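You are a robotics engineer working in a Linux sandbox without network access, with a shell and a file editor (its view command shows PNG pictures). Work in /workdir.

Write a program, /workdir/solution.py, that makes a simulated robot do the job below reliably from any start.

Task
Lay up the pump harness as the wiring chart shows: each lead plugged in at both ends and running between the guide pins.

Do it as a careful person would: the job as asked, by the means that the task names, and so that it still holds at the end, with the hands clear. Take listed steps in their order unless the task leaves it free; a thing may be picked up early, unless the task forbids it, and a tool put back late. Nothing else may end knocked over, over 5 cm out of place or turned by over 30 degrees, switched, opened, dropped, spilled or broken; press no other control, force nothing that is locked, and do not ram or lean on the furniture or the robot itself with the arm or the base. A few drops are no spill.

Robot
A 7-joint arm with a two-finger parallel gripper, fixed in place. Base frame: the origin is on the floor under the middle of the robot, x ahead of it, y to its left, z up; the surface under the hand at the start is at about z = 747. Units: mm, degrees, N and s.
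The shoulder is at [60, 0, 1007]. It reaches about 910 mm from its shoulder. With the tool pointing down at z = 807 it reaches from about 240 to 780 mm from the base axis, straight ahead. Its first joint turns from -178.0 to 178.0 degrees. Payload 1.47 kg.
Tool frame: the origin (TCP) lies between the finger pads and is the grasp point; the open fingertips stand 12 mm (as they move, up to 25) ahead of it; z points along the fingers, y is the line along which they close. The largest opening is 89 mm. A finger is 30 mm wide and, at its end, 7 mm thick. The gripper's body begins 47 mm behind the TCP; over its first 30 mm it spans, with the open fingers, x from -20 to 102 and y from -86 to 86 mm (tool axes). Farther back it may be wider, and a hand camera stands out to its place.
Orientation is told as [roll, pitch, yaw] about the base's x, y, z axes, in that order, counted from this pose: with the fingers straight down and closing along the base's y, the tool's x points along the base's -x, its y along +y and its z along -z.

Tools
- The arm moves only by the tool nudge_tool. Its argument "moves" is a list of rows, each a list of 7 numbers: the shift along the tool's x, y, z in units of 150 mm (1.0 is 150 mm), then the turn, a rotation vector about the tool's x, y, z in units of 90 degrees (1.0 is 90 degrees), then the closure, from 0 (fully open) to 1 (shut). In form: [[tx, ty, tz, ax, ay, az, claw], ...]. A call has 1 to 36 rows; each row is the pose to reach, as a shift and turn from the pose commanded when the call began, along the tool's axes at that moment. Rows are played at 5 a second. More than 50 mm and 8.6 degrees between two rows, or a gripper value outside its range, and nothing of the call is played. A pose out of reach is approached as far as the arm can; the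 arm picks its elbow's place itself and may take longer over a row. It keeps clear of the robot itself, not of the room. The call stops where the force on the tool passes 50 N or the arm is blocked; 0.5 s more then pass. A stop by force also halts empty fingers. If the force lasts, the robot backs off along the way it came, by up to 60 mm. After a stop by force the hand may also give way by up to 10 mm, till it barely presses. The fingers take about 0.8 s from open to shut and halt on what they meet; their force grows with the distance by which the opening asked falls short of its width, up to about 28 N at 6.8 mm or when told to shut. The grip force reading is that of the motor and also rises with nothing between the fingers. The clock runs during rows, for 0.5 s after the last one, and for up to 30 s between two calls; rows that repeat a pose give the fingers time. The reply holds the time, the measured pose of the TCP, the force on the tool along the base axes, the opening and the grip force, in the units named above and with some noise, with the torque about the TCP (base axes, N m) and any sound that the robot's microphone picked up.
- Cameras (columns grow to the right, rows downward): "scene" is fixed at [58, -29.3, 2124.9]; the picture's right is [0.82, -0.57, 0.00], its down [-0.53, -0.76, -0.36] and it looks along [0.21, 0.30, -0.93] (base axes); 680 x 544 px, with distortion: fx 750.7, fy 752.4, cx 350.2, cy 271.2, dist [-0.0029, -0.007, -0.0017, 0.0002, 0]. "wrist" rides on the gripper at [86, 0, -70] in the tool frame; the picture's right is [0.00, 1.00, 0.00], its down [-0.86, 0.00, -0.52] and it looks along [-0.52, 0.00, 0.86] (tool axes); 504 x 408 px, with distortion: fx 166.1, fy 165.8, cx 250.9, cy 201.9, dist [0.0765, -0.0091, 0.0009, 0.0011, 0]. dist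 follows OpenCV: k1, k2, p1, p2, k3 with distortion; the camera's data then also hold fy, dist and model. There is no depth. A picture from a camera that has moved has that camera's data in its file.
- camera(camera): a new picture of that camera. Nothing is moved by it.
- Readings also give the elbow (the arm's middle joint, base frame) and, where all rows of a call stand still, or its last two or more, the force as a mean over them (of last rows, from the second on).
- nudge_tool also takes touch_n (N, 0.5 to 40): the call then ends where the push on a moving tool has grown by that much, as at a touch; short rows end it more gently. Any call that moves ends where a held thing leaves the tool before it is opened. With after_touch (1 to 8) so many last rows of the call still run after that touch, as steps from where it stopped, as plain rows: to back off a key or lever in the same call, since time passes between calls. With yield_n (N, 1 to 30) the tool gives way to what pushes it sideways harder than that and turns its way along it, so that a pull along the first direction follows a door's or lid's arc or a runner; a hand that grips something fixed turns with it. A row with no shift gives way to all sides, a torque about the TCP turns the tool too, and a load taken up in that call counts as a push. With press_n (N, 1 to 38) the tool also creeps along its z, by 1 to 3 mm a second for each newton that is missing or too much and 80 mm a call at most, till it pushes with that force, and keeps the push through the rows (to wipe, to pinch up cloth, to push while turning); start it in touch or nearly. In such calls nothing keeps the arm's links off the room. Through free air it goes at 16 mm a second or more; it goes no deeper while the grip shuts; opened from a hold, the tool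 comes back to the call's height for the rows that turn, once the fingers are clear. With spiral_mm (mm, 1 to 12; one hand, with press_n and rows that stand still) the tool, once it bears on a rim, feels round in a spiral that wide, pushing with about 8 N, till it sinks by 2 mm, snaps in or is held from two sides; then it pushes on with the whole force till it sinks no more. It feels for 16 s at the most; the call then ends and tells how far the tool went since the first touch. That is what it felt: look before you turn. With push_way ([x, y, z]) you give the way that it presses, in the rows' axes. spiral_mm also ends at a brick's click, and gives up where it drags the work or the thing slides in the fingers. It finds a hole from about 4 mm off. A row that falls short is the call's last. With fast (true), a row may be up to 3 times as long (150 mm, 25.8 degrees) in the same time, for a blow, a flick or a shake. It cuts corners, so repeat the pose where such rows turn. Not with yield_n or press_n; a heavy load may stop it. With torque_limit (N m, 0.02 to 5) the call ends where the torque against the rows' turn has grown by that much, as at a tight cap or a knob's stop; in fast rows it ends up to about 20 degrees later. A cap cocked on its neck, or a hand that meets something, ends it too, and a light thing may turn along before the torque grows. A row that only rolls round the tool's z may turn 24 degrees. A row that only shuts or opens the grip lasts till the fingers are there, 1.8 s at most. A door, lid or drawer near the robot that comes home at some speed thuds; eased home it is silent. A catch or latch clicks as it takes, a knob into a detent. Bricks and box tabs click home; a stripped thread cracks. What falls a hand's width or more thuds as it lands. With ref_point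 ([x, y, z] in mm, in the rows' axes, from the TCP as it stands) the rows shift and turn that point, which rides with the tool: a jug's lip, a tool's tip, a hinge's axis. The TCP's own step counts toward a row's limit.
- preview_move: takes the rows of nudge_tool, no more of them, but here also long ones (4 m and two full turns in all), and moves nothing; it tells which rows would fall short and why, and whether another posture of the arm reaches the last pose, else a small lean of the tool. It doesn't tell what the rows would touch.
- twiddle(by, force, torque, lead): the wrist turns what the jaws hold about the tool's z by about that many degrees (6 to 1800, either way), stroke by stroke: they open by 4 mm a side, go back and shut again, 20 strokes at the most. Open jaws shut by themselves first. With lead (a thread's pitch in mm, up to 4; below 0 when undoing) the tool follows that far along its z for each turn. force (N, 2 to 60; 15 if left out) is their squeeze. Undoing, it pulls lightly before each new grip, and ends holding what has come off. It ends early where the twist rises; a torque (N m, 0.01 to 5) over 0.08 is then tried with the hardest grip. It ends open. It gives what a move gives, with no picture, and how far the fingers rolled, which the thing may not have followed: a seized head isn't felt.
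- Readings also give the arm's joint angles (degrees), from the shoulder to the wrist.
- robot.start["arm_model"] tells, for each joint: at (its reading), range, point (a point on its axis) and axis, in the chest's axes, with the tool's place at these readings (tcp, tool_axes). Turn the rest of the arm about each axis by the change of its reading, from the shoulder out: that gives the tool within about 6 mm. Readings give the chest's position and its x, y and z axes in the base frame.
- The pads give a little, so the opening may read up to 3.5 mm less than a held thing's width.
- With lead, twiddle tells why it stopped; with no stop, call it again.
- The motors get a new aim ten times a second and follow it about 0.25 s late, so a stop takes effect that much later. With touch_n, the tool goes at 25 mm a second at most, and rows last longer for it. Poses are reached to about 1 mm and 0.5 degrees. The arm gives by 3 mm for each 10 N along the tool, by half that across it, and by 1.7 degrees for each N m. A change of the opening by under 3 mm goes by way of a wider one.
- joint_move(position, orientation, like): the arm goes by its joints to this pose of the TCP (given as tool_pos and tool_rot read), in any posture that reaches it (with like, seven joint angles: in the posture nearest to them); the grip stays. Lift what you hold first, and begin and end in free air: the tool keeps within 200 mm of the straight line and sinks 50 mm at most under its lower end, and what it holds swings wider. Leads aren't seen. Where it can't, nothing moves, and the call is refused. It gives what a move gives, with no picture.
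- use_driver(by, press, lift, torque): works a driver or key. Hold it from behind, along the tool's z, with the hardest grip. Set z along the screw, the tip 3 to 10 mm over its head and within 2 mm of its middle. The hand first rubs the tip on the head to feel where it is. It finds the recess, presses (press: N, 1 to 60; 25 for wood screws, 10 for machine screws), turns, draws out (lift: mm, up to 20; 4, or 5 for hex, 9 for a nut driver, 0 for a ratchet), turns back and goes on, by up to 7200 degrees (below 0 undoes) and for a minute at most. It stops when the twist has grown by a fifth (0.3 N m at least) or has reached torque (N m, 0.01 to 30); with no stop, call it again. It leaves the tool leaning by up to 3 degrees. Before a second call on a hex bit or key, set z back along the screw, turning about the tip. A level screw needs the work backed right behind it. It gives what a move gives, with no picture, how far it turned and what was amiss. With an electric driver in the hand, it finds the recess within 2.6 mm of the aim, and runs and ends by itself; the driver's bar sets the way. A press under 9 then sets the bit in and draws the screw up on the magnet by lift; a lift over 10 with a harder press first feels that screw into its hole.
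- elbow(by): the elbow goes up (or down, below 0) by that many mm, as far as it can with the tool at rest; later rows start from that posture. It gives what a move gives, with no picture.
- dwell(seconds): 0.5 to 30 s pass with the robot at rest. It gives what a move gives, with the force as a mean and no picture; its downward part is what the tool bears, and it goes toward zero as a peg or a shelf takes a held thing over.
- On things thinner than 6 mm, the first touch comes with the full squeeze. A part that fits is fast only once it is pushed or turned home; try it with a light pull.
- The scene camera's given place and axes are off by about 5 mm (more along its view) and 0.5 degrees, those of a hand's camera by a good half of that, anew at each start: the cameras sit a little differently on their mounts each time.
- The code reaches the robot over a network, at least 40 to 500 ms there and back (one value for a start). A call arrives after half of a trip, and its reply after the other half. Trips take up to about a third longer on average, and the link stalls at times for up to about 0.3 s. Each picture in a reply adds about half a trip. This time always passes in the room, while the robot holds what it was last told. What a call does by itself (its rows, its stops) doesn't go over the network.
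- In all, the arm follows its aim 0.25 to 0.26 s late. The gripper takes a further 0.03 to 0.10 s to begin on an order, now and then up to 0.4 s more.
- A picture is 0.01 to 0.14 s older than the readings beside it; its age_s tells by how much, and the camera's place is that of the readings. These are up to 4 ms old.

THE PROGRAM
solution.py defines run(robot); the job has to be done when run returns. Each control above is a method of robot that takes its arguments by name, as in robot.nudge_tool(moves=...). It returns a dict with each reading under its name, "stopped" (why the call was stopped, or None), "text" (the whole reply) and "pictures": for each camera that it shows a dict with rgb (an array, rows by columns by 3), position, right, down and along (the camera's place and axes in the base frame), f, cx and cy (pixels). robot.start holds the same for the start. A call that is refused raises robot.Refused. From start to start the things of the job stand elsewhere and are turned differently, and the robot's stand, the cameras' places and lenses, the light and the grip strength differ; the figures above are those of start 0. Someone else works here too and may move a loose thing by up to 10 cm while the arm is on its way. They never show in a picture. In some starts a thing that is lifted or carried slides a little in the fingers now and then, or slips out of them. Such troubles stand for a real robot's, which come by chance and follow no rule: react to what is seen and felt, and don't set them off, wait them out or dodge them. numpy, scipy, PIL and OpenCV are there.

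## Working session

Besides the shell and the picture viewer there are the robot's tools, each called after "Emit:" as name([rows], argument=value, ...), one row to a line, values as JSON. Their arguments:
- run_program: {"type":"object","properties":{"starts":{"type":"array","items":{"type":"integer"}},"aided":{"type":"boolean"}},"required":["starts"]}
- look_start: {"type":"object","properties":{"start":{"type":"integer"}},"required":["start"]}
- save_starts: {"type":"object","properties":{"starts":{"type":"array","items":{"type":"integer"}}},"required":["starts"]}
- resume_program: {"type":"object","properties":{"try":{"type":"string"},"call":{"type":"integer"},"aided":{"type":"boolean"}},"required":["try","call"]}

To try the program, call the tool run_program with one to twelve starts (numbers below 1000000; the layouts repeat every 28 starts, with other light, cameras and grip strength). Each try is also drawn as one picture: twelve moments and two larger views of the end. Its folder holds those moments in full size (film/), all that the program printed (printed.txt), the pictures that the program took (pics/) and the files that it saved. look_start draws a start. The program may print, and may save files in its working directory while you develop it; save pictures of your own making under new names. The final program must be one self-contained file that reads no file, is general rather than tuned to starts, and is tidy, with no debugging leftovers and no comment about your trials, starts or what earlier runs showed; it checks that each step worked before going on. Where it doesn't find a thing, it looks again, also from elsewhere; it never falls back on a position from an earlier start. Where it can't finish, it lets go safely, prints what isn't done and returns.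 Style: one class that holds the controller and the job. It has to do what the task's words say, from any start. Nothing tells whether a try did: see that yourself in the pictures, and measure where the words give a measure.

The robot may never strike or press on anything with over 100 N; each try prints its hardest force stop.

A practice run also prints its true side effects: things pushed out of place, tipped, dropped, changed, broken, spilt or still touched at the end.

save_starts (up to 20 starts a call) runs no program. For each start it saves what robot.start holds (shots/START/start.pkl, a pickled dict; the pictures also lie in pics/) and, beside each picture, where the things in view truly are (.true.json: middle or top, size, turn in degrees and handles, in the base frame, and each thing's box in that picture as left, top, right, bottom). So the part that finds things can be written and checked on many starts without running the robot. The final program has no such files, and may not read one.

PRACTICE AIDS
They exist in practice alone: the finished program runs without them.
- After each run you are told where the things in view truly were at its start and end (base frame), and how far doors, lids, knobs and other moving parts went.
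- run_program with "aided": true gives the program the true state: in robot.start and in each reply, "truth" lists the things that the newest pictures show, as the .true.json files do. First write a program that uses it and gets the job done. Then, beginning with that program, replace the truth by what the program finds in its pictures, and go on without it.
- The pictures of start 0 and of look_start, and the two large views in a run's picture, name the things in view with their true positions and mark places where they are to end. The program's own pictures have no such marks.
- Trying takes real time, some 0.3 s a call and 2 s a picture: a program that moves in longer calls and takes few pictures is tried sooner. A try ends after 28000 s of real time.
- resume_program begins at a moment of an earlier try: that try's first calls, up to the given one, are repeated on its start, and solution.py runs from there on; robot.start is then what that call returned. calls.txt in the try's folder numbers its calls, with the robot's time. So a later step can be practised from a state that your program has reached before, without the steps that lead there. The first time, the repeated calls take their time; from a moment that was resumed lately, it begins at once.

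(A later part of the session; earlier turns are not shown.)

```bash
cd /workdir && sed -n 1,420p src/p5_job.py
```

```text
# ---------------------------------------------------------------- hand poses

# The fingertips' place; the heading of the camera's side; the fingers' swing toward that side, and to the left.
Pose = namedtuple("Pose", "tip heading tilt roll", defaults=[0.0])

SHOULDER = np.array([60.0, 0.0, 1007.0])
WRIST = 272.0              # from the wrist's centre to the fingertips
FOLDED, STRETCHED = 215.0, 634.0           # the comfortable spans of upper arm and forearm
LEAN = 5.0                 # a plug is held at least this far off square, to keep the wrist off the table later
JAWS = 26.0                # the opening with which the hand travels and looks
CRUISE_W = 150.0
BACK_OFF = 25.0            # a plug comes down this far outside its socket
HANG_W = 410.0             # a lead held by one plug at this height hangs clear of the table


def hand_axes(pose):
    return turn("z", pose.heading) @ turn("x", pose.roll) @ turn("y", -pose.tilt) @ np.diag([1.0, -1.0, -1.0])


def shifted(pose, shift):
    return pose._replace(tip=pose.tip + shift)


def at_height(pose, z):
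    return pose._replace(tip=np.r_[pose.tip[:2], z])


def plug_grip(centre, heading, pitch, depth, lean=LEAN):
    """The hand pose that holds a plug whose cable leaves it with this heading and pitch, reaching `depth` past its axis."""
    return Pose(centre + 5.5 * along(heading, pitch) - depth * along(heading, pitch + 90), heading, pitch - lean)


def wrist_of(pose):
    return pose.tip - WRIST * hand_axes(pose)[:, 2] - SHOULDER


def stretch(pose):
    """How far upper arm and forearm together have to span for this pose."""
    wrist, fingers = wrist_of(pose), hand_axes(pose)[:, 2]
    axial = wrist @ fingers
    return np.hypot(axial, np.linalg.norm(wrist - axial * fingers) - 76)


def within_reach(pose, folded=0.0):
    """Whether the wrist lies comfortably between the arm's `folded` and stretched lengths."""
    return np.hypot(*wrist_of(pose)[:2]) > 175 and folded < stretch(pose) < STRETCHED


def reachable(pose):
    """The pose, moved toward or away from the robot as far as it takes to reach it with ease."""
    outward = unit(wrist_of(pose) * [1, 1, 0])
    poses = (shifted(pose, sign * size * outward) for size in range(0, 300, 10) for sign in (1, -1))
    return next((moved for moved in poses if within_reach(moved, FOLDED)), pose)


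def leant(board, pose, tilts=(0,), placed=lambda pose: pose, folded=0.0):
    """The pose, `placed`, with the hand leant as little as it takes to reach it and to keep off the chart behind the board."""
    def serves(pose):
        corners = to_board(board, pose.tip + grid([-20, 102], [-90, 90], [-72]).reshape(-1, 3) @ hand_axes(pose).T)
        return within_reach(pose, folded) and (corners[:, 0] < 207 + .35 * corners[:, 2]).all()

    leans = sorted(grid(tilts, np.arange(-30, 31, 2.0)).reshape(-1, 2), key=np.linalg.norm)
    poses = [placed(pose._replace(tilt=pose.tilt + tilt, roll=roll)) for tilt, roll in leans]
    return next(filter(serves, poses), None) or next(filter(within_reach, poses), poses[0])


def eyeing(board, plug, aside):
    """A hand pose, clear of the leads, from which the camera shows a plug closely and `aside` of the fingers."""
    beyond = max(abs(to_board(board, plug.centre + aside * along(plug.heading + 90))[:2]) - [120, 170])
    height = max(plug.centre[2] + 80, board.origin[2] + (125 if beyond < 0 else 85 if beyond < 90 else 0))

    def backed_off(pose):
        axes = hand_axes(pose)
        tip = pose.tip - axes @ [20, aside, 0]
        return pose._replace(tip=tip + axes[:, 2] * (height - tip[2]) / axes[2, 2])

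    return reachable(leant(board, Pose(plug.centre, plug.heading, 0.0), np.arange(-24, 25, 4.0), backed_off, FOLDED))


def clearance(board, pose, plugged, margin):
    """How far the fingers, 18 mm apart and grown by `margin`, stay above the ground, the pins and these sockets' plugs."""
    x, y = grid(np.linspace(-15 - margin, 15 + margin, 13), np.linspace(-56, 56, 57)).reshape(-1, 2).T
    z = -np.interp(abs(y) - margin, [16, 17, 20, 21, 26, 40, 55], [0, 10, 14, 40, 49, 61, 66])
    points = to_board(board, pose.tip + np.c_[x, y, z] @ hand_axes(pose).T)
    tall = (abs(points[:, 0]) < 19) & (abs(points[:, 1]) < 4)
    for name in plugged:
        tall |= np.hypot(*(points - SOCKETS[name])[:, :2].T) < 7
    return (points[:, 2] - np.where(tall, PIN_TOP_W, ground(points))).min()


def unwound(heading, place):
    """The heading within half a turn of straight outward, where the wrist's last joint has room."""
    outward = heading_of(place - SHOULDER)
    return outward + wrap(heading - outward)


def plain_posture(model, pose):
    """The joint angles with which the arm reaches a pose with its elbow straight up."""
    goal = hand_axes(pose)

    def miss(joints):
        tcp, axes = np.array(model["tcp"], float), np.transpose(model["tool_axes"])
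        for point, axis, angle in list(zip(model["point"], model["axis"], joints - model["at"]))[::-1]:
            spin = Rotation.from_rotvec(angle * unit(axis), degrees=True).as_matrix()
            tcp, axes = point + spin @ (tcp - point), spin @ axes
        return np.r_[tcp + SHOULDER * UP + FINGERTIP * axes[:, 2] - pose.tip, 200 * (axes - goal).ravel(), 10 * joints[2]]

    bearing = heading_of(wrist_of(pose))
    limits = np.transpose(model["range"])
    guess = np.clip([bearing, 10, 0, 110, 0, 60, bearing - unwound(pose.heading, pose.tip)], limits[0] + 1, limits[1] - 1)
    return optimize.least_squares(miss, guess, bounds=limits, max_nfev=40).x


def way_between(start, end, stride):
    """Steps (tcp, axes) from one pose to another, bowed where the wrist would pass too near the shoulder or too far."""
    radii = [np.hypot(*wrist_of(pose)[:2]) for pose in (start, end)]
    longest = max(STRETCHED, stretch(start), stretch(end))
    steps, effort = [], [0.0]
    for share in np.linspace(0, 1, 241):
        pose = Pose(*(a + share * (b - a) for a, b in zip(start, end)))
        outward = wrist_of(pose) * [1, 1, 0]
        least = min(230, radii[0] + share * (radii[1] - radii[0]))
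        bow = max(least - np.linalg.norm(outward), 0) - max(stretch(pose) - longest, 0)
        axes = hand_axes(pose)
        tcp = pose.tip + bow * unit(outward) - FINGERTIP * axes[:, 2]
        if steps:
            angle = np.linalg.norm(np.subtract(end[1:], start[1:])) / 240
            effort.append(effort[-1] + max(np.linalg.norm(tcp - steps[-1][0]) / stride, angle / 6))
        steps.append((tcp, axes))
    marks = np.linspace(0, effort[-1], int(effort[-1]) + 2)[1:-1]
    return [steps[k] for k in np.searchsorted(effort, marks)] + steps[-1:]


# ---------------------------------------------------------------- the job

class HarnessJob:
    """Controls the arm and lays up the harness.  A step that fails its check raises RuntimeError."""

    def __init__(self, robot):
        self.robot = robot
        self.claw = 0.0
        self.board = None
        self.fix = np.zeros(6)          # the measured error of the hand camera's mounting
        self.home = set()               # sockets into which a plug has snapped
        self.laid = set()               # leads last seen to run between the pins
        self.side = {}                  # the side of the board (+1 or -1 in v) where each lead was seen
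        self.depth = 0.0                # how far the fingertips reach past the axis of the held plug
        self.lean = LEAN                # how far off square the held plug is
        self.heard = set()              # "snap" as a plug goes home, "pop" as one is pulled out
        self.surveys = 0
        self.reply = robot.start
        self.note(robot.start, adopt=True)

    # ------------------------------------------------------------ moving

    def note(self, reply, adopt):
        """Keep a reply; with `adopt`, further rows count from the measured pose."""
        if reply is not self.reply:
            self.heard |= {sound for sound in ("snap", "pop") if re.search(rf"heard:.*\b{sound}\b", reply["text"])}
        self.reply = reply
        if adopt:
            self.tcp = np.array(reply["tool_pos"], float)
            self.axes = turn("xyz", reply["tool_rot"]) @ TOOL_DOWN

    def pose(self):
        tip = self.tcp + FINGERTIP * self.axes[:, 2]
        heading, roll = unwound(heading_of(self.axes[:, 1]) + 90, tip), -pitch_of(self.axes[:, 1])
        ahead, _, up = self.axes[:, 2] @ turn("z", heading) @ turn("x", roll)
        return Pose(tip, heading, heading_of([-up, ahead]), roll)

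    def play(self, steps, **options):
        """Run through (tcp, axes) steps; returns why the arm stopped, or None."""
        for first in range(0, len(steps), 36):
            part = steps[first:first + 36]
            rows = [[*(self.axes.T @ (tcp - self.tcp) / 150).tolist(),
                     *(Rotation.from_matrix(self.axes.T @ axes).as_rotvec(degrees=True) / 90).tolist(), self.claw]
                    for tcp, axes in part]
            try:
                reply = self.robot.nudge_tool(moves=rows, **options)
            except self.robot.Refused as refusal:
                return str(refusal)
            self.tcp, self.axes = part[-1]
            astray = np.linalg.norm(self.tcp - reply["tool_pos"]) > 6
            short = "out of reach" in reply["text"]
            self.note(reply, adopt=bool(reply["stopped"]) or "press_n" in options or astray or short)
            if reply["stopped"] or (short and astray):
                return reply["stopped"] or "out of reach"
        return None

    def steps_through(self, poses, stride):
        steps, last = [], self.pose()
        for pose in poses:
            pose = pose._replace(heading=unwound(pose.heading, pose.tip))
            steps += way_between(last, pose, stride)
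            last = pose
        return steps

    def jump(self, pose):
        """Go to a pose by the joints, ending with the elbow up; returns whether the arm could."""
        axes = hand_axes(pose)
        try:
            reply = self.robot.joint_move(
                position=(pose.tip - FINGERTIP * axes[:, 2]).tolist(),
                orientation=Rotation.from_matrix(axes @ TOOL_DOWN).as_euler("xyz", degrees=True).tolist(),
                like=plain_posture(self.robot.start["arm_model"], pose).tolist())
        except self.robot.Refused:
            return False
        self.note(reply, adopt=True)
        if reply["stopped"]:
            raise RuntimeError(f"the arm was stopped ({reply['stopped']})")
        return True

    def move(self, *poses, stride=36.0):
        """Go through these poses in free air; high up, an elbow that has drifted sideways is set right on the way."""
        steps = self.steps_through(poses, stride)
        steps += steps[-1:]
        size = -(-len(steps) // (1 + len(steps) // 15))
        for first in range(0, len(steps), size):
            swivel, bend = self.reply["joint angles"][2:4]
            if abs(swivel) > 30 and bend < 162 and self.pose().tip[2] > SOCKET_Z + CRUISE_W - 30:
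                self.jump(self.pose())
            stopped = self.play(steps[first:first + size])
            if stopped:
                raise RuntimeError(f"the arm was stopped ({stopped})")

    def feel(self, *poses, limit=5.0, stride=5.0):
        """Go through these poses slowly, ending at a touch; returns how far short of the last one it ended."""
        self.note(self.reply, adopt=True)
        self.play(self.steps_through(poses, stride), touch_n=limit)
        return float(np.linalg.norm(self.pose().tip - poses[-1].tip))

    def travel(self, pose, stride=36.0):
        """Go to a pose by way of a height that clears the board and its leads; the hand hangs down to turn far."""
        now = self.pose()
        height = max(self.board.origin[2] + CRUISE_W, min(now.tip[2], pose.tip[2]))
        steepest = 30 if abs(wrap(pose.heading - now.heading)) > 100 else 90
        vias = [at_height(end, height)._replace(tilt=min(end.tilt, steepest)) for end in (now, pose) if end.tip[2] < height - 1]
        self.move(*map(reachable, vias), pose, stride=stride)

    def face(self, bearing, heading):
        """Bring the hand to rest high over the table, in this direction from the robot."""
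        pose = Pose(SHOULDER * [1, 1, 0] + 330 * along(bearing) + 1085 * UP, heading, 0.0)
        if not self.jump(pose):
            self.play(self.steps_through([pose], 30))

    def grip(self, opening):
        """Set the fingers; returns the opening that they reach."""
        claw = float(1 - opening / 89)
        if claw != self.claw:
            self.claw = claw
            self.play([(self.tcp, self.axes)] * 2)
        return self.reply["opening"]

    def on_board(self, u, v, w, heading, tilt=0.0):
        return Pose(to_base(self.board, [u, v, w]), self.board.yaw + heading, tilt)

    def rise(self, height):
        self.move(reachable(shifted(self.pose(), height * UP)), stride=16)

    def put_down(self):
        """Lower what the fingers hold, let go and rise."""
        now = self.pose()
        over_board = (abs(to_board(self.board, now.tip)[:2]) < [135, 195]).all()
        self.feel(at_height(now, self.board.origin[2] + (PIN_TOP_W + 10 if over_board else TABLE_W + 5)), limit=4)
        self.grip(18)
        self.rise(70)
        self.grip(JAWS)

    def withdraw(self):
        """Set down what is held, draw the fingers out backward and come to rest clear of everything."""
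        self.note(self.reply, adopt=True)
        if self.holds_plug() and self.pose().tip[2] > self.board.origin[2] + PIN_TOP_W + 20:
            with suppress(RuntimeError):
                self.put_down()
        self.grip(max(self.reply["opening"], 18))
        now = self.pose()
        if now.tip[2] < self.board.origin[2] + CRUISE_W - 5:
            back = shifted(now, -35 * self.axes[:, 2])
            self.play(self.steps_through([back, reachable(at_height(back, self.board.origin[2] + CRUISE_W))], 15))
        self.grip(JAWS)
        with suppress(RuntimeError):
            self.face(heading_of(self.board.origin - SHOULDER), self.board.yaw)

    # ------------------------------------------------------------ looking

    def picture(self):
        picture = self.robot.camera(camera="wrist")["pictures"]["wrist"]
        return corrected(make_view(picture, self.reply["opening"]), self.fix)

    def look_from(self, u, v, w, heading, tilt):
        """A picture with the camera at this place over the board, or as near to it as the arm reaches."""
        pose = self.on_board(u, v, w, heading, tilt)
        self.travel(reachable(shifted(pose, hand_axes(pose) @ ([0, 0, FINGERTIP] - CAMERA))))
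        return self.picture()

    def survey(self, middle=0.0):
        """Pictures from all round the bench at v = `middle`, each time a little different."""
        self.surveys += 1
        sway = (-15, 0, 15)[self.surveys % 3]
        side = np.sign(to_board(self.board, self.tcp)[1] - middle) or 1
        half = [(-150, 70 - sway, 230, -90, 18), (-50 + sway, 105 + sway, 250, 0, 20), (125, 105 + sway, 250, 0, 10)]
        stations = half + [(45 - sway, 0, 235, 0, 12)] + [(u, -v, w, -heading, tilt) for u, v, w, heading, tilt in half[::-1]]
        return [self.look_from(u, middle + side * v, w, side * heading, tilt) for u, v, w, heading, tilt in stations]

    def look_along(self, u, middle):
        """Three pictures of the bench around v = `middle`, which show it from 230 short of `u` to 70 beyond."""
        step = 90 * (np.sign(middle - to_board(self.board, self.tcp)[1]) or 1)
        return [self.look_from(u, middle + v, 245, 0, tilt) for v, tilt in ((-step, -6), (0, 14), (step, -6))]

    def find_board(self):
        """Find the board, then measure it and the hand camera's mounting from the socket holes."""
        pictures = self.robot.start["pictures"]
        views = [make_view(pictures["scene"]), make_view(pictures["wrist"], self.reply["opening"])]
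        self.grip(JAWS)
        self.move(at_height(self.pose(), 1100))
        for bearing in (20, -25, 65, -70, 110, None):
            score, board = max(map(spot_board, views), key=lambda found: found[0])
            if score > .33:
                break
            if bearing is None:
                raise RuntimeError("the board was not found")
            self.face(bearing, bearing)
            views = [self.picture(), make_view(self.robot.camera(camera="scene")["pictures"]["scene"])]
        self.board = board
        self.face(heading_of(board.origin - SHOULDER), board.yaw)
        for rise in (0, -15, 15):
            views = [self.look_from(-20, 0, 230, 0, 22)]
            score, board = spot_board(views[0])
            if score > .33:
                self.board = board
            for side in (1, -1):
                views.append(self.look_from(-30, 100 * side, 180 + rise, 0, 25))
                views.append(self.look_from(-35, 280 * side, 150 + rise, -75 * side, 70))
                views.append(self.look_from(0, 165 * side, 180 + rise, -90 * side, 31))
            board, fix, used = measure_board(views, self.board)
            if used >= 18:
                self.board, self.fix = board, fix
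                return
        raise RuntimeError("the sockets could not be measured")

    def choose_lead(self, colours):
        """The lead to do next: one that lies on top, has clear plugs and is near the board."""
        sides = {self.side[colour] for colour in colours} if self.side.keys() >= set(colours) else {1, -1}
        costs = {colour: 100.0 for colour in colours}
        for side in sorted(sides, key=lambda side: -side * to_board(self.board, self.tcp)[1]):
            try:
                views = self.look_along(-25, 300 * side)
            except RuntimeError as error:
                print(error)
                self.withdraw()
                continue
            over = sum((lies_across(view, self.board, side) for view in views), Counter())
            for colour in colours:
                plugs = [plug for plug in find_plugs(views, colour, self.board) if plug.fit > .55][:2]
                if plugs:
                    offset = np.mean([to_board(self.board, plug.centre)[1] for plug in plugs])
                    cost = (abs(offset) / 150 + 2 - len(plugs)
                            + sum(8 * crowding(views, colour, plug.centre, plug.heading) for plug in plugs)
                            + sum(4 * (over[other, colour] > over[colour, other] + 3) for other in colours))
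                    if cost < costs[colour]:
                        costs[colour], self.side[colour] = cost, 1 if offset > 0 else -1
            self.debug_log("OVER", over, costs)
        return min(colours, key=costs.get)

    def seek_plugs(self, colour, count):
        """The lead's loose plugs, as many as `count`, and the pictures taken to find them."""
        side = self.side.get(colour, 1)
        plugs, views = [], []
        stations = [(-25, 300), (65, 220), (-25, 120), (90, 20), (-25, 470), (110, 330), (-25, -220), (90, -220)]
        for u, middle in stations if count == 2 else [stations[1], stations[0], *stations[2:]]:
            views += self.look_along(u, side * middle)
            plugs = find_plugs(views[-3:], colour, self.board, plugs)[:count]
            self.debug_plug(colour, *plugs)
            if len(plugs) == count and plugs[-1].fit > .58:
                break
        return plugs, views

    def measure_plug(self, colour, plug):
        """Look closely from both sides and from right over the plug, ending there."""
        views = []
        for aside in (70, -70, 0):
            (self.move if views else self.travel)(eyeing(self.board, plug, aside))
            views.append(self.picture())
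        fits = []
        for heading in (plug.heading, plug.heading + 180):
            floor = self.board.origin[2] + ground(to_board(self.board, plug.centre - 18 * along(heading)))
            flat = refine_plug(views, colour, [*plug.centre, heading, 0], [3, 3, 0, 8, 0], floor)
            resting = refine_plug(views, colour, [*plug.centre, heading, plug.pitch], [3, 3, 0, 8, 14], floor)
            free = refine_plug(views, colour, [*plug.centre, heading, plug.pitch], [3, 3, 4, 8, 14])
            fits += [(flat.fit + .06, flat), (resting.fit + .03, resting), (free.fit, free)]
            best = max(fits, key=lambda entry: entry[0] + min(entry[1].pitch + 10, 0) / 200)[1]
            if best.fit > .78:
                break
        self.debug_measure(colour, plug, len(views), best)
        return best

    # ------------------------------------------------------------ plugging in

    def holds_plug(self):
        return 10.3 < self.reply["opening"] < 13.5

    def take(self, plug):
        """Grip a loose plug across its body, as deeply as the ground allows, and lift it."""
        pose = leant(self.board, plug_grip(plug.centre, plug.heading, plug.pitch, 0), np.arange(-30, 1, 5.0))
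        depth = min(clearance(self.board, pose._replace(roll=0.0), self.home, .5) - .7, 7)
        if depth < 1.5 or not -25 < plug.pitch < 60 or not within_reach(pose):
            raise RuntimeError("the plug lies too awkwardly to grip")
        pose = shifted(pose, -depth * along(plug.heading, plug.pitch + 90))
        self.lean = plug.pitch - pose.tilt
        self.grip(18)
        turning = abs(wrap(self.pose().heading - pose.heading)) > 45
        (self.travel if turning else self.move)(shifted(pose, -35 * hand_axes(pose)[:, 2]))
        self.feel(pose)
        self.depth = (plug.centre - self.pose().tip) @ along(plug.heading, plug.pitch + 90)
        self.debug_log("DEPTH", round(depth, 1), round(self.depth, 1), pose.roll, round(self.lean))
        if self.depth < .5:
            raise RuntimeError("the fingers met something beside the plug")
        self.grip(0)
        if not self.holds_plug():
            raise RuntimeError("the fingers did not close on the plug alone")
```

```bash
cd /workdir && sed -n 420,740p src/p5_job.py
```

```text
            raise RuntimeError("the fingers did not close on the plug alone")
        self.rise(100)

    def free_spot(self, views, colour, name, other, distance=392):
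        """Where a plug can lie clear beyond socket `name`, its lead drawn out straight from `other`: (place, heading)."""
        lane = heading_of(SOCKETS[name] - SOCKETS[other])
        choices = []
        for swing in range(-24, 25, 3):
            place = SOCKETS[other] + distance * along(lane + swing) + (TABLE_W + 6) * UP
            spot, heading = to_base(self.board, place), self.board.yaw + lane + swing + 180
            if abs(place[0]) < 70:
                choices.append((abs(swing) / 12 + 10 * crowding(views, colour, spot, heading, 2), swing, spot, heading))
        self.debug_log("SPOT", [(round(c[0], 1), c[1]) for c in choices], to_board(self.board, min(choices)[2]).round())
        return min(choices)[2:]

    def socket_pose(self, name, lift, back=0.0):
        """The hand pose with the held plug `lift` above home and `back` outside it, swung toward the robot as reach asks."""
        side = np.sign(SOCKETS[name][1])
        centre = to_base(self.board, SOCKETS[name] + UP * SEATED_W)
        poses = [plug_grip(centre, self.board.yaw - side * (90 - swing), 90, self.depth, self.lean)
                 for swing in range(6, 48, 2)]
        pose = next((pose for pose in poses if within_reach(shifted(pose, -BACK_OFF * along(pose.heading)))), poses[-1])
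        return shifted(pose, lift * UP - back * along(pose.heading))

    def drape(self, name, mate, spot):
        """Lift the held plug till the lead hangs over its `mate`, land that on `spot`, and lead on to above socket `name`."""
        over = at_height(self.socket_pose(name, 0), self.board.origin[2] + CRUISE_W - 15)._replace(tilt=50.0)

        def hanging_over(place):
            headings = over.heading + np.linspace(0, 1, 10) * wrap(self.board.yaw - over.heading)
            poses = [at_height(Pose(place - 70 * along(heading), heading, 50.0), self.board.origin[2] + HANG_W)
                     for heading in headings]
            return next(filter(within_reach, poses), reachable(poses[0]))

        if not self.jump(hanging_over(mate)):
            self.move(hanging_over(mate), stride=24)
        self.debug_hang()
        self.move(hanging_over(spot), stride=14)
        self.debug_hang()
        self.note(self.robot.dwell(seconds=2), adopt=False)
        self.debug_hang()
        self.move(shifted(hanging_over(spot), -60 * UP), stride=12)
        self.debug_hang()
        self.move(over, stride=20)
        self.debug_hang()

    def lift_over(self, name, other):
        """Bring the held plug above socket `name`, lifting its cable over what stands on the board."""
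        start = at_height(self.pose(), self.board.origin[2] + CRUISE_W - 15)._replace(roll=0.0)
        over = at_height(self.socket_pose(name, 0), start.tip[2])._replace(tilt=20.0)
        if other in self.home:
            inward = to_base(self.board, SOCKETS[other]) - start.tip
            start = shifted(start, unit(inward * [1, 1, 0]) * max(np.hypot(*inward[:2]) - 320, 0))
            span = np.linalg.norm(SOCKETS[name] - SOCKETS[other])
            over = at_height(over, self.board.origin[2] + SEATED_W + np.sqrt(max(350 ** 2 - span ** 2, 140 ** 2)))
        self.move(reachable(start), reachable(over), stride=28)

    def lay_out(self, spot, heading):
        """Set the held plug down on a spot, its cable leaving with this heading."""
        pose = leant(self.board, plug_grip(spot + 25 * UP, heading, 0, self.depth, self.lean))
        self.travel(shifted(pose, 130 * UP + 70 * along(heading)), stride=24)
        self.feel(pose, limit=4, stride=10)
        self.put_down()

    def push_home(self, name, spiral):
        """From beside the socket, set the held plug on its hole and press it in."""
        hover = self.socket_pose(name, 14.5)
        if self.feel(self.socket_pose(name, 16.5, BACK_OFF), self.socket_pose(name, 16.5)) > 4:
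            return
        self.feel(hover)
        self.play([(self.tcp, self.axes)] * 3, press_n=20, spiral_mm=spiral, push_way=(-self.axes[2]).tolist())
        if "snap" not in self.heard and self.holds_plug() and self.pose().tip[2] < hover.tip[2] - 8:
            self.feel(shifted(self.pose(), -7 * UP), limit=22, stride=1)

    def leave_socket(self, name):
        self.grip(20)
        self.move(self.socket_pose(name, 9, 40), stride=15)
        self.grip(JAWS)

    def press_in(self, name):
        """Grip whatever plug stands in this socket and press it fully home; notes whether there is one."""
        self.depth, self.lean = 7.0, LEAN
        self.travel(self.socket_pose(name, 9, 40))
        self.grip(22)
        self.feel(self.socket_pose(name, 6))
        self.grip(0)
        self.home.discard(name)
        if self.reply["opening"] > 10.3 and self.feel(self.socket_pose(name, -14), limit=22, stride=1) > 5:
            self.home.add(name)
        self.leave_socket(name)

    def plug_in(self, name):
        """Insert the held plug from above its socket; returns whether it snapped home."""
        self.move(self.socket_pose(name, 75, BACK_OFF), self.socket_pose(name, 50, BACK_OFF), stride=28)
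        for spiral in (5, 9):
            if not self.holds_plug():
                raise RuntimeError("the plug slipped from the fingers")
            self.heard.discard("snap")
            self.push_home(name, spiral)
            if "snap" in self.heard:
                self.home.add(name)
                self.leave_socket(name)
                return True
            self.debug_snap()
            if not self.holds_plug():
                self.leave_socket(name)
                self.press_in(name)
                return name in self.home
            self.move(shifted(self.pose(), 20 * UP), self.socket_pose(name, 40, BACK_OFF), stride=8)
        return False

    def take_cable(self, path, places, cables, price):
        """Grip a cable at the best of these places on its course: (index, 180 if the hand faces back along it, else 0)."""
        choices = []
        for awkward, k, heading, pitch in holds_on(path, places, cables):
            place = path[k, :3]
            turned = 180 * (abs(wrap(self.board.yaw + heading - heading_of(to_base(self.board, place) - SHOULDER))) > 115)
            room = place[2] - ground(place)
            pose = self.on_board(*place[:2], place[2] - min(room, 6), heading + turned,
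                                 float(np.clip(-pitch if turned else pitch, -20, 20) * ramp(room, 4, 12)))
            pose = leant(self.board, pose, np.arange(-20, 31, 5.0))
            blocked = max(-clearance(self.board, pose, self.home, 4), 0)
            choices.append((awkward + 3 * blocked + price(k, heading), k, turned, pose))
        if not choices:
            raise RuntimeError("no stretch of the cable shows well enough to grip")
        cost, k, turned, pose = min(choices)
        self.debug_log("GRASP", 2 * len(path), 2 * k, path[k].round(1), "h", round(pose.heading - self.board.yaw), "t", round(pose.tilt), "r", pose.roll, "cost", round(cost, 1))
        self.travel(shifted(pose, -40 * hand_axes(pose)[:, 2]))
        self.grip(18)
        self.feel(pose)
        if not 1 < self.grip(0) < 5.5:
            raise RuntimeError("the fingers did not close on the cable alone")
        return k, turned

    def tease_out(self, colour, plugs, spot, heading, reach):
        """Move a plug that cannot be gripped toward a clear spot, by its cable, taken about `reach` from it."""
        anchors = [SOCKETS[name] + UP * BOOT_TOP_W for name in WIRING[colour] if name in self.home]
        ends = [to_board(self.board, plug.centre + 23 * along(plug.heading, plug.pitch)) for plug in plugs[:1]] + anchors
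        if not ends:
            raise RuntimeError("the lead was not found")
        middle = np.mean(ends, axis=0)[1] if plugs else -.6 * anchors[0][1]
        found = carve(self.survey(middle), self.board, middle)
        path = trace(*found[colour], *ends)
        if path is None:
            raise RuntimeError("the cable could not be followed")
        path, hidden = (path, 0) if plugs else (path[::-1], max(LEAD_LENGTH - 2 * len(path), 0))
        others = [cells[support > .8][::3] for other, (cells, support) in found.items() if other != colour]
        self.debug_log("TEASE", reach, hidden)
        k, turned = self.take_cable(path, range(11, 110, 2), others, lambda k, _: abs(hidden + 2 * k - reach) / 8)
        tail = hidden + 2 * k

        def slack(pose):
            """The pose, drawn in toward the plug that is home as far as the cable asks."""
            for anchor in anchors:
                offset = pose.tip - to_base(self.board, anchor)
                pose = shifted(pose, -offset * max(1 - max(LEAD_LENGTH - tail - 45, 80) / np.linalg.norm(offset), 0))
            return reachable(pose)

        lifted = shifted(self.pose(), (tail + 70) * UP)._replace(roll=0.0)
        hanging = at_height(Pose(spot, heading + turned, 0.0), lifted.tip[2])
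        toward = unit((to_base(self.board, anchors[0] if anchors else [0, 0, 0]) - spot) * [1, 1, 0])
        trailing = at_height(shifted(hanging, (tail + 23) * toward), self.board.origin[2] + PIN_TOP_W + 15)
        self.feel(*map(slack, (lifted, hanging, trailing)), limit=4, stride=10)
        self.put_down()

    def bring(self, colour, plug, mate, views):
        """Take a plug and carry it to above its socket; returns that socket and the lead's other one.

        The first plug goes to the far row, which draws the lead across the board."""
        v, mate_v = to_board(self.board, [plug.centre, mate.centre])[:, 1]
        across = abs(mate_v - v) > 200 and v * np.sign(mate_v - v) < 175
        empty = self.empty_sockets(colour)
        if len(empty) == 2:
            self.side[colour] = 1 if (mate_v - v if across else v) > 0 else -1
        name = empty[-1 if self.side.get(colour, 1) > 0 else 0]
        other = WIRING[colour].replace(name, "")
        self.take(plug)
        if len(empty) == 2 and not across:
            self.drape(name, mate.centre, self.free_spot(views, colour, other, name, 420)[0])
        else:
            self.lift_over(name, other)
        return name, other

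    def empty_sockets(self, colour):
        return [name for name in WIRING[colour] if name not in self.home]

    def connect(self, colour):
        """Plug in whichever ends of the lead are loose."""
        tried, reaches, laid_out = [], cycle((30, 110, 60, 170)), 0
        for _ in range(10):
            empty = self.empty_sockets(colour)
            if not empty or laid_out > 2:
                return
            try:
                plugs, views = self.seek_plugs(colour, len(empty))
                fresh = [plug for plug in plugs if all(np.linalg.norm(plug.centre - old.centre) > 12 for old in tried)]
                if not fresh:
                    name = empty[0 if self.side.get(colour, 1) > 0 else -1]
                    spot = self.free_spot(views, colour, name, WIRING[colour].replace(name, ""))
                    stuck, tried = [old for old in tried if old.fit > .5][-1:], []
                    self.tease_out(colour, stuck if plugs else [], *spot, next(reaches))
                    continue
                plug = min(fresh, key=lambda plug: 8 * crowding(views, colour, plug.centre, plug.heading)
                           + np.linalg.norm(plug.centre - self.board.origin) / 300)
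                mate = next((other for other in plugs if other is not plug), plug)
                plug = self.measure_plug(colour, plug)
                tried.append(plug)
                if plug.fit < .5:
                    continue
                name, other = self.bring(colour, plug, mate, views)
                tried = []

                # A lead that lay curled is laid out straight first, so that no twist is plugged in with it.
                way = to_base(self.board, SOCKETS[other]) - plug.centre
                curled = other in self.home and (abs(wrap(plug.heading - heading_of(way))) > 75 or np.linalg.norm(way) < 200)
                if (curled and not laid_out) or (not self.plug_in(name) and self.holds_plug()):
                    self.debug_log("LAYOUT", curled)
                    laid_out += 1
                    self.lay_out(*self.free_spot(views, colour, name, other))
            except RuntimeError as error:
                print(f"{colour}: {error}")
                self.debug_snap()
                self.withdraw()

    # ------------------------------------------------------------ laying in

    def courses(self):
        """Check that the plugs are still home; trace every lead that has both in, from its numbered socket on."""
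        views = self.survey()
        popped = "pop" in self.heard
        self.heard.discard("pop")
        for colour, names in WIRING.items():
            for name in sorted(self.home & set(names)):
                centres = to_base(self.board, SOCKETS[name] + np.outer(SEATED_W + np.arange(-2, 9, 2), UP))
                fit = plug_fit(views, colour, centres, np.tile(UP, (len(centres), 1))).max()
                if popped or fit < .12:
                    self.debug_log("PRESS", name, popped, fit)
                    self.press_in(name)
        found = carve(views, self.board, 0)
        paths = {colour: trace(*found[colour], *(SOCKETS[name] + UP * BOOT_TOP_W for name in names))
                 for colour, names in WIRING.items() if self.home >= set(names)}
        self.debug_paths(paths)
        return paths

    def lay_in(self, colour, paths, bias):
        """Take the cable beside the point that is to lie in the guide, `bias` past its middle, and lower it between the pins."""
        path = paths[colour]
        first, second = (np.linalg.norm(SOCKETS[name]) for name in WIRING[colour])
        middle = len(path) + (first - second) / 2 + bias
        others = [course[:, :3] for other, course in paths.items() if other != colour and course is not None]
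        self.debug_log("LAY", colour, round(middle))
        k, turned = self.take_cable(path, range(int(middle / 2) - 36, int(middle / 2) + 37), others,
                                    lambda k, heading: abs(abs(2 * k - middle) - 22) / 6 + abs(wrap(heading + 90)) / 60)
        v, heading = np.copysign(np.clip(abs(middle - 2 * k), 22, 36), middle - 2 * k), turned - 90
        now = self.pose()
        over = self.on_board(0, v, PIN_TOP_W + 15, heading)
        height = max(over.tip[2], now.tip[2] + 8)
        self.feel(reachable(at_height(now, height)), at_height(over, height), over, limit=4, stride=10)

        # Let go under the bend of the pin toward which the cable springs, or it may jump out through the neck.
        if self.feel(self.on_board(0, v, -12, heading), limit=4) < 25:
            self.feel(shifted(self.pose(), np.copysign(8, path[int(middle / 2), 0]) * along(self.board.yaw)), limit=4)
        self.debug_snap()
        self.grip(14)
        self.rise(70)
        self.grip(JAWS)

    def route(self, rounds, height):
        """Lay in leads until all that are plugged in are seen to pass between the pins below this height."""
        tries = Counter()
        for remaining in range(rounds, -1, -1):
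            try:
                paths = self.courses()
                self.laid = {colour for colour, path in paths.items() if in_guide(path, PIN_TOP_W - 5)}
                astray = [colour for colour, path in paths.items() if path is not None and not in_guide(path, height)]
                if not astray or not remaining:
                    return
                colour = min(astray, key=lambda colour: tries[colour])
                tries[colour] += 1
                self.lay_in(colour, paths, (0, 18, -18)[(tries[colour] - 1) % 3])
            except RuntimeError as error:
                print(error)
                self.withdraw()

    # ------------------------------------------------------------ the whole job

    def lay_up(self):
        """Plug in and lay one lead after another, going over what is left up to three times."""
        for _ in range(3):
            waiting = [colour for colour in WIRING if self.empty_sockets(colour)]
            while waiting:
                begun = [colour for colour in waiting if self.home & set(WIRING[colour])]
                colour = (begun or waiting)[0] if begun or len(waiting) == 1 else self.choose_lead(waiting)
                waiting.remove(colour)
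                self.debug_log("LEAD", colour)
                self.connect(colour)
                self.route(4, NECK_W + 4)
            self.route(6, NECK_W - 2)
            if len(self.laid) == len(WIRING):
                return

    def run(self):
        try:
            self.find_board()
            self.debug_log(self.board, self.fix.round(2))
            self.lay_up()
        except RuntimeError as error:
            print(error)
        if self.board:
            self.withdraw()
        for colour in WIRING:
            if self.empty_sockets(colour):
                print(f"not done: the {colour} lead is not plugged into {' and '.join(self.empty_sockets(colour))}")
            elif colour not in self.laid:
                print(f"not done: the {colour} lead was not seen between the guide pins")
        print(f"{len(self.laid)} of {len(WIRING)} leads are plugged in and run between the guide pins")


def run(robot):
    HarnessJob(robot).run()
```

```bash
cd /workdir && cat src/p4_cable.py src/dev.py; cat ev.sh pv.sh lg.sh; ls runs data
```

```text
# ---------------------------------------------------------------- cables

def lies_across(view, board, side):
    """Counts by pair of colours (upper, lower) of places beside the board where one lead interrupts another."""
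    plane = grid(np.arange(-220, 190, 1.5), side * np.arange(180, 640, 1.5), [TABLE_W + 3])[:, :, 0]
    pixels = project(view, to_base(board, plane))
    flat = {colour: sample(view.colour[colour], pixels) for colour in WIRING}
    ways = along(np.arange(0, 180, 6.0))[:, None, :2] / 1.5

    def both_sides(colour, cells, distances):
        """For each cell and direction, the least of a colour at these distances to either side."""
        steps = ways * np.r_[distances, np.negative(distances)][:, None]
        return sample(flat[colour], (cells[:, None, None] + steps)[..., ::-1]).min(-1)

    pairs = Counter()
    for upper in WIRING:
        for lower in WIRING:
            cells = np.argwhere((flat[upper] > .6) & (flat[lower] < .3) & (ndimage.maximum_filter(flat[lower], 9) > .5))
            if upper == lower or not len(cells):
                continue
            runs_on = both_sides(upper, cells, [4, 8, 12]).max(1)
            broken = np.max([both_sides(lower, cells, [gap, gap + 4, gap + 8]).max(1) for gap in (5, 8, 12)], axis=0)
            pairs[upper, lower] = int((np.minimum(runs_on, broken) > .4).sum())
    return pairs


def strands(view):
    """For each colour, how surely each pixel shows a thin line of it, however faint."""
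    levels = np.clip(128 + 100 * view.tint, 0, 255).round().astype(np.uint8)
    around = np.dstack([cv2.medianBlur(levels[..., k], 41) for k in (0, 1)]) / 100 - 1.28
    local = cv2.GaussianBlur(view.tint, (0, 0), .6) - around * ramp(np.linalg.norm(around, axis=-1, keepdims=True), .3, .2)
    strength, hue = np.hypot(local[..., 0], local[..., 1]), np.degrees(np.arctan2(local[..., 1], local[..., 0]))
    maps = {}
    for colour, (low, high) in {"red": (-12, 22), "yellow": (-96, -62), "green": (-172, -126), "blue": (98, 142)}.items():
        middle, width = (low + high) / 2, (high - low) / 2
        own = strength * ramp(abs(wrap(hue - middle)), width + 6, width)
        peak = cv2.dilate(own, np.ones((5, 5), np.uint8))
        maps[colour] = ramp(own / np.maximum(peak, .25), .25, .8) * view.clear
    maps["black"] = view.colour["black"]
    return {colour: own - .5 * cv2.morphologyEx(own, cv2.MORPH_OPEN, np.ones((13, 13))) for colour, own in maps.items()}


def carve(views, board, middle):
    """For each colour, the places around v = `middle` where no view rules it out: (board points, support)."""
    cells = grid(np.arange(-240, 210, 3.0), middle + np.arange(-222, 223, 3.0), np.arange(TABLE_W + 2, 150, 3.0))
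    cells = cells[cells[..., 2] > ground(cells)]
    spread = np.ones((3, 3), np.uint8)
    evidence = []
    for view in views:
        lines = strands(view)
        cover = np.max([*lines.values(), *view.colour.values()], axis=0)
        for x, y in project(view, to_base(board, PINS)):
            cv2.circle(cover, (round(x), round(y)), 2, 1.0, -1)
        doubt = np.maximum(.1 + .35 * cv2.dilate(cover, spread), .6 * (1 - view.clear))
        evidence.append({colour: np.maximum((own + cv2.dilate(own, spread)) / 2, doubt) for colour, own in lines.items()})

    def support(cells, maps):
        return np.prod([sample(image, project(view, to_base(board, cells)), .6)
                        for view, image in zip(views, maps)], axis=0) ** (1 / len(views))

    anything = [np.max(list(maps.values()), axis=0) for maps in evidence]
    cells = np.vstack([part[support(part, anything) > .5] for part in np.array_split(cells, 20)])
    cells = cells[sum(sample(view.clear, project(view, to_base(board, cells))) for view in views) > 1.5]
    found = {colour: support(cells, [maps[colour] for maps in evidence]) for colour in WIRING}
    return {colour: (cells[values > .42], values[values > .42]) for colour, values in found.items()}


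def trace(cells, support, start, end=None):
    """A cable's course through the carved places from `start` to `end`, or as far as it shows.

    Returns a row (u, v, w, support) for every 2 mm, or None."""
    ends = np.array([start] if end is None else [start, end], float)
    points, support = np.vstack([ends, cells]), np.r_[[.7] * len(ends), support]
    tree = cKDTree(points)
    links = [(k, near) for k, point in enumerate(ends) for near in tree.query_ball_point(point, 15) if near >= len(ends)]
    a, b = np.unique(np.vstack([tree.query_pairs(5.5, output_type="ndarray"), *links]), axis=0).T
    cost = support ** -5.0
    weights = np.linalg.norm(points[a] - points[b], axis=1) * (cost[a] + cost[b]) / 2

    # Stretches that do not show are bridged, at a price.
    sure = np.flatnonzero(support > .68)
    sure = sure[np.unique(np.round(points[sure] / 6), axis=0, return_index=True)[1]]
    c, d = sure[cKDTree(points[sure]).query_pairs(20 if end is None else 80, output_type="ndarray")].T
    gaps = np.linalg.norm(points[c] - points[d], axis=1)
    c, d, gaps = c[gaps > 6], d[gaps > 6], gaps[gaps > 6]
    graph = sparse.coo_matrix((np.r_[weights, 60 * gaps] + .01, (np.r_[a, c], np.r_[b, d])), shape=(len(points),) * 2)
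    distance, before = dijkstra(graph.tocsr(), directed=False, indices=0, return_predecessors=True)
    last = 1
    if end is None:
        run = np.zeros(len(points))
        for k in np.argsort(distance)[1:np.isfinite(distance).sum()]:
            run[k] = run[before[k]] + np.linalg.norm(points[k] - points[before[k]])
        last = np.argmax(np.where(run < LEAD_LENGTH, 8 * run - distance, -np.inf))
    if last == 0 or not np.isfinite(distance[last]):
        return None
    chain = [last]
    while chain[-1] != 0:
        chain.append(before[chain[-1]])
    path = points[chain[::-1]]
    for k, near in enumerate(tree.query_ball_point(path[1:-1], 5.5)):
        path[k + 1] = np.average(points[near], axis=0, weights=support[near] ** 8)
    run = np.r_[0, np.cumsum(np.linalg.norm(np.diff(path, axis=0), axis=1))]
    if run[-1] < 60:
        return None
    path = np.stack([np.interp(np.arange(0, run[-1], 2), run, path[:, k]) for k in range(3)], -1)
    path = ndimage.gaussian_filter1d(path, 2, axis=0, mode="nearest")
    return np.c_[path, [support[near].max(initial=0) for near in tree.query_ball_point(path, 3.5)]]


def holds_on(path, places, cables):
    """Those of these places on a course that show well: (how awkward it is to grip there, index, heading, pitch)."""
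    points, holds = path[:, :3], []
    for k in places:
        if 7 <= k < len(path) - 7 and (seen := path[k - 4:k + 5, 3].mean()) > .66:
            way = points[k + 7] - points[k - 7]
            heading, pitch = heading_of(way), pitch_of(way)
            offset = (np.vstack([points[abs(np.arange(len(path)) - k) > 20], *cables]) - points[k]) @ turn("z", heading)
            crowd = ((abs(offset[:, 0]) < 19) & (abs(offset[:, 1]) < 18) & (offset[:, 2] > -11)).sum()
            holds.append((crowd + 20 * (1 - seen) + abs(pitch) / 10 + 28 - np.linalg.norm(way), k, heading, pitch))
    return holds


def crossings(path):
    """Where the course crosses the plane of the guide pins: (u, w) for each crossing."""
    k = np.flatnonzero((path[:-1, 1] > 0) != (path[1:, 1] > 0))
    share = (path[k, 1] / (path[k, 1] - path[k + 1, 1]))[:, None]
    return (path[k] * (1 - share) + path[k + 1] * share)[:, [0, 2]]


def in_guide(path, height):
    """Whether the course shows over a lead's whole length and passes between the pins, below this height."""
    if path is None or abs(2 * len(path) - LEAD_LENGTH) > 55 or 2 * (path[8:-8, 3] < .45).sum() > 45:
        return False
    return sum(abs(u) < 14.5 and w < height for u, w in crossings(path)) % 2 == 1




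import pickle, time, traceback
np.set_printoptions(suppress=True)
LOG = open('log.txt', 'w', buffering=1)
def log(*a):
    builtins.print(*a, file=LOG)


MAX_CLOCK, MAX_FAULTS, FAULTS, MODE = 2200, 7, [], 'full'
class Abort(Exception): pass


class Spy:
    """Logs every call (development only)."""
    def __init__(self, robot):
        self.r = robot; self.start = robot.start; self.Refused = robot.Refused; self.truth = robot.start.get('truth', []); self.n = self.pic = 0
    def __getattr__(self, name):
        def call(**kw):
            rep = getattr(self.r, name)(**kw); self.n += 1
            if rep.get('clock', 0) > MAX_CLOCK or len(FAULTS) > MAX_FAULTS: raise Abort()
            if name == 'camera':
                self.truth = rep.get('truth', []); self.pic += 1
                log('  . pic', self.pic, kw['camera'])
            else:
                t = [x for x in rep['text'].split('\n') if not x.startswith(('chest', 'joints allow', 'ft_t', 'grip_f', 'stops so', 'joint angles', 'clock', 'tool_rot'))]
                log('  .', self.n, '%.0fs' % rep['clock'], name[:5], len(kw.get('moves', [])), {k: v for k, v in kw.items() if k in ('touch_n', 'press_n')} or '', ';'.join(t).replace('contact_force', 'F').replace('tool_pos', 'P').replace('opening', 'op'), np.round(rep['joint angles']).astype(int).tolist())
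            return rep
        return call


class Dev(HarnessJob):
    def debug_plug(self, colour, *plugs):
        T = [t for t in self.robot.truth if t['name'] == colour + ' harness plug']
        for q in plugs:
            s = 'PLUG %s fit %.2f at %s h %.0f p %.0f' % (colour, q.fit, to_board(self.board, q.centre).round(), q.heading - self.board.yaw, q.pitch)
            if T:
                t = min(T, key=lambda t: np.linalg.norm(q.centre - t['centre'])); e = q.centre - t['centre']
                s += ' ERR along %.1f side %.1f z %.1f head %.0f tilt %s' % (e @ along(q.heading), e @ along(q.heading + 90), e[2], (q.heading - t.get('yaw', 0)) % 180 - 90, t.get('tilt'))
            log(s)
    def debug_measure(self, colour, plug, n, *fits):
        self.debug_plug(colour, *fits)
        pickle.dump((self.board, self.fix, colour, plug, n, self.robot.pic, [t for t in self.robot.truth if t['name'] == colour + ' harness plug']), open('meas%03d.pkl' % self.robot.pic, 'wb'))
    def debug_paths(self, paths):
        log('PATHS', ' | '.join('%s:%s' % (c[:3], None if p is None else '%d x%s u%d' % (2 * len(p), crossings(p).round().astype(int).tolist(), 2 * (p[8:-8, 3] < .45).sum())) for c, p in paths.items()))
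        pickle.dump((self.board, self.fix, paths, self.robot.pic), open('paths%03d.pkl' % self.robot.pic, 'wb'))
    def debug_hang(self):
        if MODE != 'hang': return
        self.robot.camera(camera='scene')
        T = [t for t in self.robot.truth if t['name'] == self.colour + ' harness plug']
        log('HANG tip', to_board(self.board, self.pose().tip).round(), 'h', round(self.pose().heading - self.board.yaw), [(to_board(self.board, t['centre']).round().tolist(), t.get('tilt')) for t in T if t['centre'][2] < self.tcp[2] - 70])
    def connect(self, colour):
        self.colour = colour; HarnessJob.connect(self, colour)
    def lay_up(self):
        if MODE != 'survey': return HarnessJob.lay_up(self)
        self.side['black'] = 1
        plugs, views = self.seek_plugs('black', 2)
        for plug in plugs: self.measure_plug('black', plug)
        raise Abort()
    def debug_log(self, *a):
        log(*a)
    def debug_snap(self, camera='wrist'):
        self.robot.camera(camera=camera)


import builtins
def print(*a):
    builtins.print(*a); log('!!', *a); FAULTS.append(a)

def run(robot):
    j = Dev(Spy(robot))
    try: j.run()
    except Abort: builtins.print('ABORT')
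    except Exception as e:
        log(traceback.format_exc()); print('CRASH', repr(e))

#!/bin/bash
# ev.sh run [pattern]: event lines
d=$(ls -d runs/${1} runs/${1}* 2>/dev/null | head -1)
awk '/\. pic/{p=$3} !/^  \./{print p": "$0} /left the tool|heard: (pop|thud)|out of reach/{print p": >>"$2,$3, ($0~/left the tool/?"SLIP":""), ($0~/pop/?"POP":""), ($0~/thud/?"THUD":""), ($0~/out of reach/?"OOR":"")}' $d/log.txt | grep -v -E 'OVER|namespace' | sed 's/SPOT.*\] \[/SPOT [/; s/\. / /g; s/\.\]/]/g; s/, / /g; s/  */ /g; s/ ERR.*//' | grep -E "${2:-.}" | awk '{k=$1; if($2=="PLUG"){ if(k==lk && lp=="PLUG"){buf=$0; next} else {if(buf!="")print buf; buf=$0}} else {if(buf!="")print buf; buf=""; print}; lk=k; lp=$2} END{if(buf!="")print buf}' | cut -c1-${W:-170}
#!/bin/bash
W=200 ./ev.sh $1 "${2:-PATHS|GRASP|LEAD|!!|>>|PRESS|LAYOUT|TEASE}" | sed 's/ u[0-9]\b//g; s/PATHS //; s/ x\[/[/g; s/\]\]/]/g; s/\[\[/[/g; s/ | / /g; s/\] \[/;/g; s/GRASP/ G/; s/ cost / c/' | cut -c1-${W:-150}
#!/bin/bash
# lg.sh run pattern before after max
d=$(ls -d runs/${1} runs/${1}* 2>/dev/null | head -1)
sed 's/;elbow: \[[^]]*\]//; s/; the commanded pose[^[]*/ /; s/the force on the tool changed by as much as was asked/TOUCH/; s/;mean force[^;]*//; s/out of reach, approached as far as the arm can/OOR/; s/\.[0-9]\([],]\)/\1/g; s/, / /g; s/nudge //' $d/log.txt | grep -v '\. pic' | grep -E -B${3:-0} -A${4:-0} -m${5:-99} "$2" | cut -c1-${W:-230}
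data:
023_start1
023_start10
023_start16
023_start19
023_start4
023_start44
023_start47
023_start6
024_start1
024_start16
024_start4
025_start29
025_start34
025_start38
025_start47

runs:
002_start1
004_start4
005_start32
006_start32
007_start32
008_start32
009_start32
011_start4
012_start4
013_start4
014_start4
015_start4
015_start9
016_start0
016_start1
016_start10
016_start14
016_start16
016_start17
016_start18
016_start19
016_start20
016_start25
016_start6
016_start9
017_start1
017_start10
017_start14
017_start16
017_start17
017_start19
017_start20
017_start6
018_start1
018_start16
018_start18
018_start20
018_start4
018_start9
019_start1
019_start18
019_start4
019_start9
020_start0
020_start1
020_start10
020_start16
020_start18
020_start4
020_start6
020_start9
021_start0
021_start1
021_start10
021_start18
022_start1
022_start10
022_start16
022_start19
022_start4
022_start6
023_start1
023_start10
023_start16
023_start19
023_start4
023_start44
023_start47
023_start6
024_start1
024_start10
024_start16
024_start19
024_start4
024_start6
025_start29
025_start34
025_start38
025_start47
```

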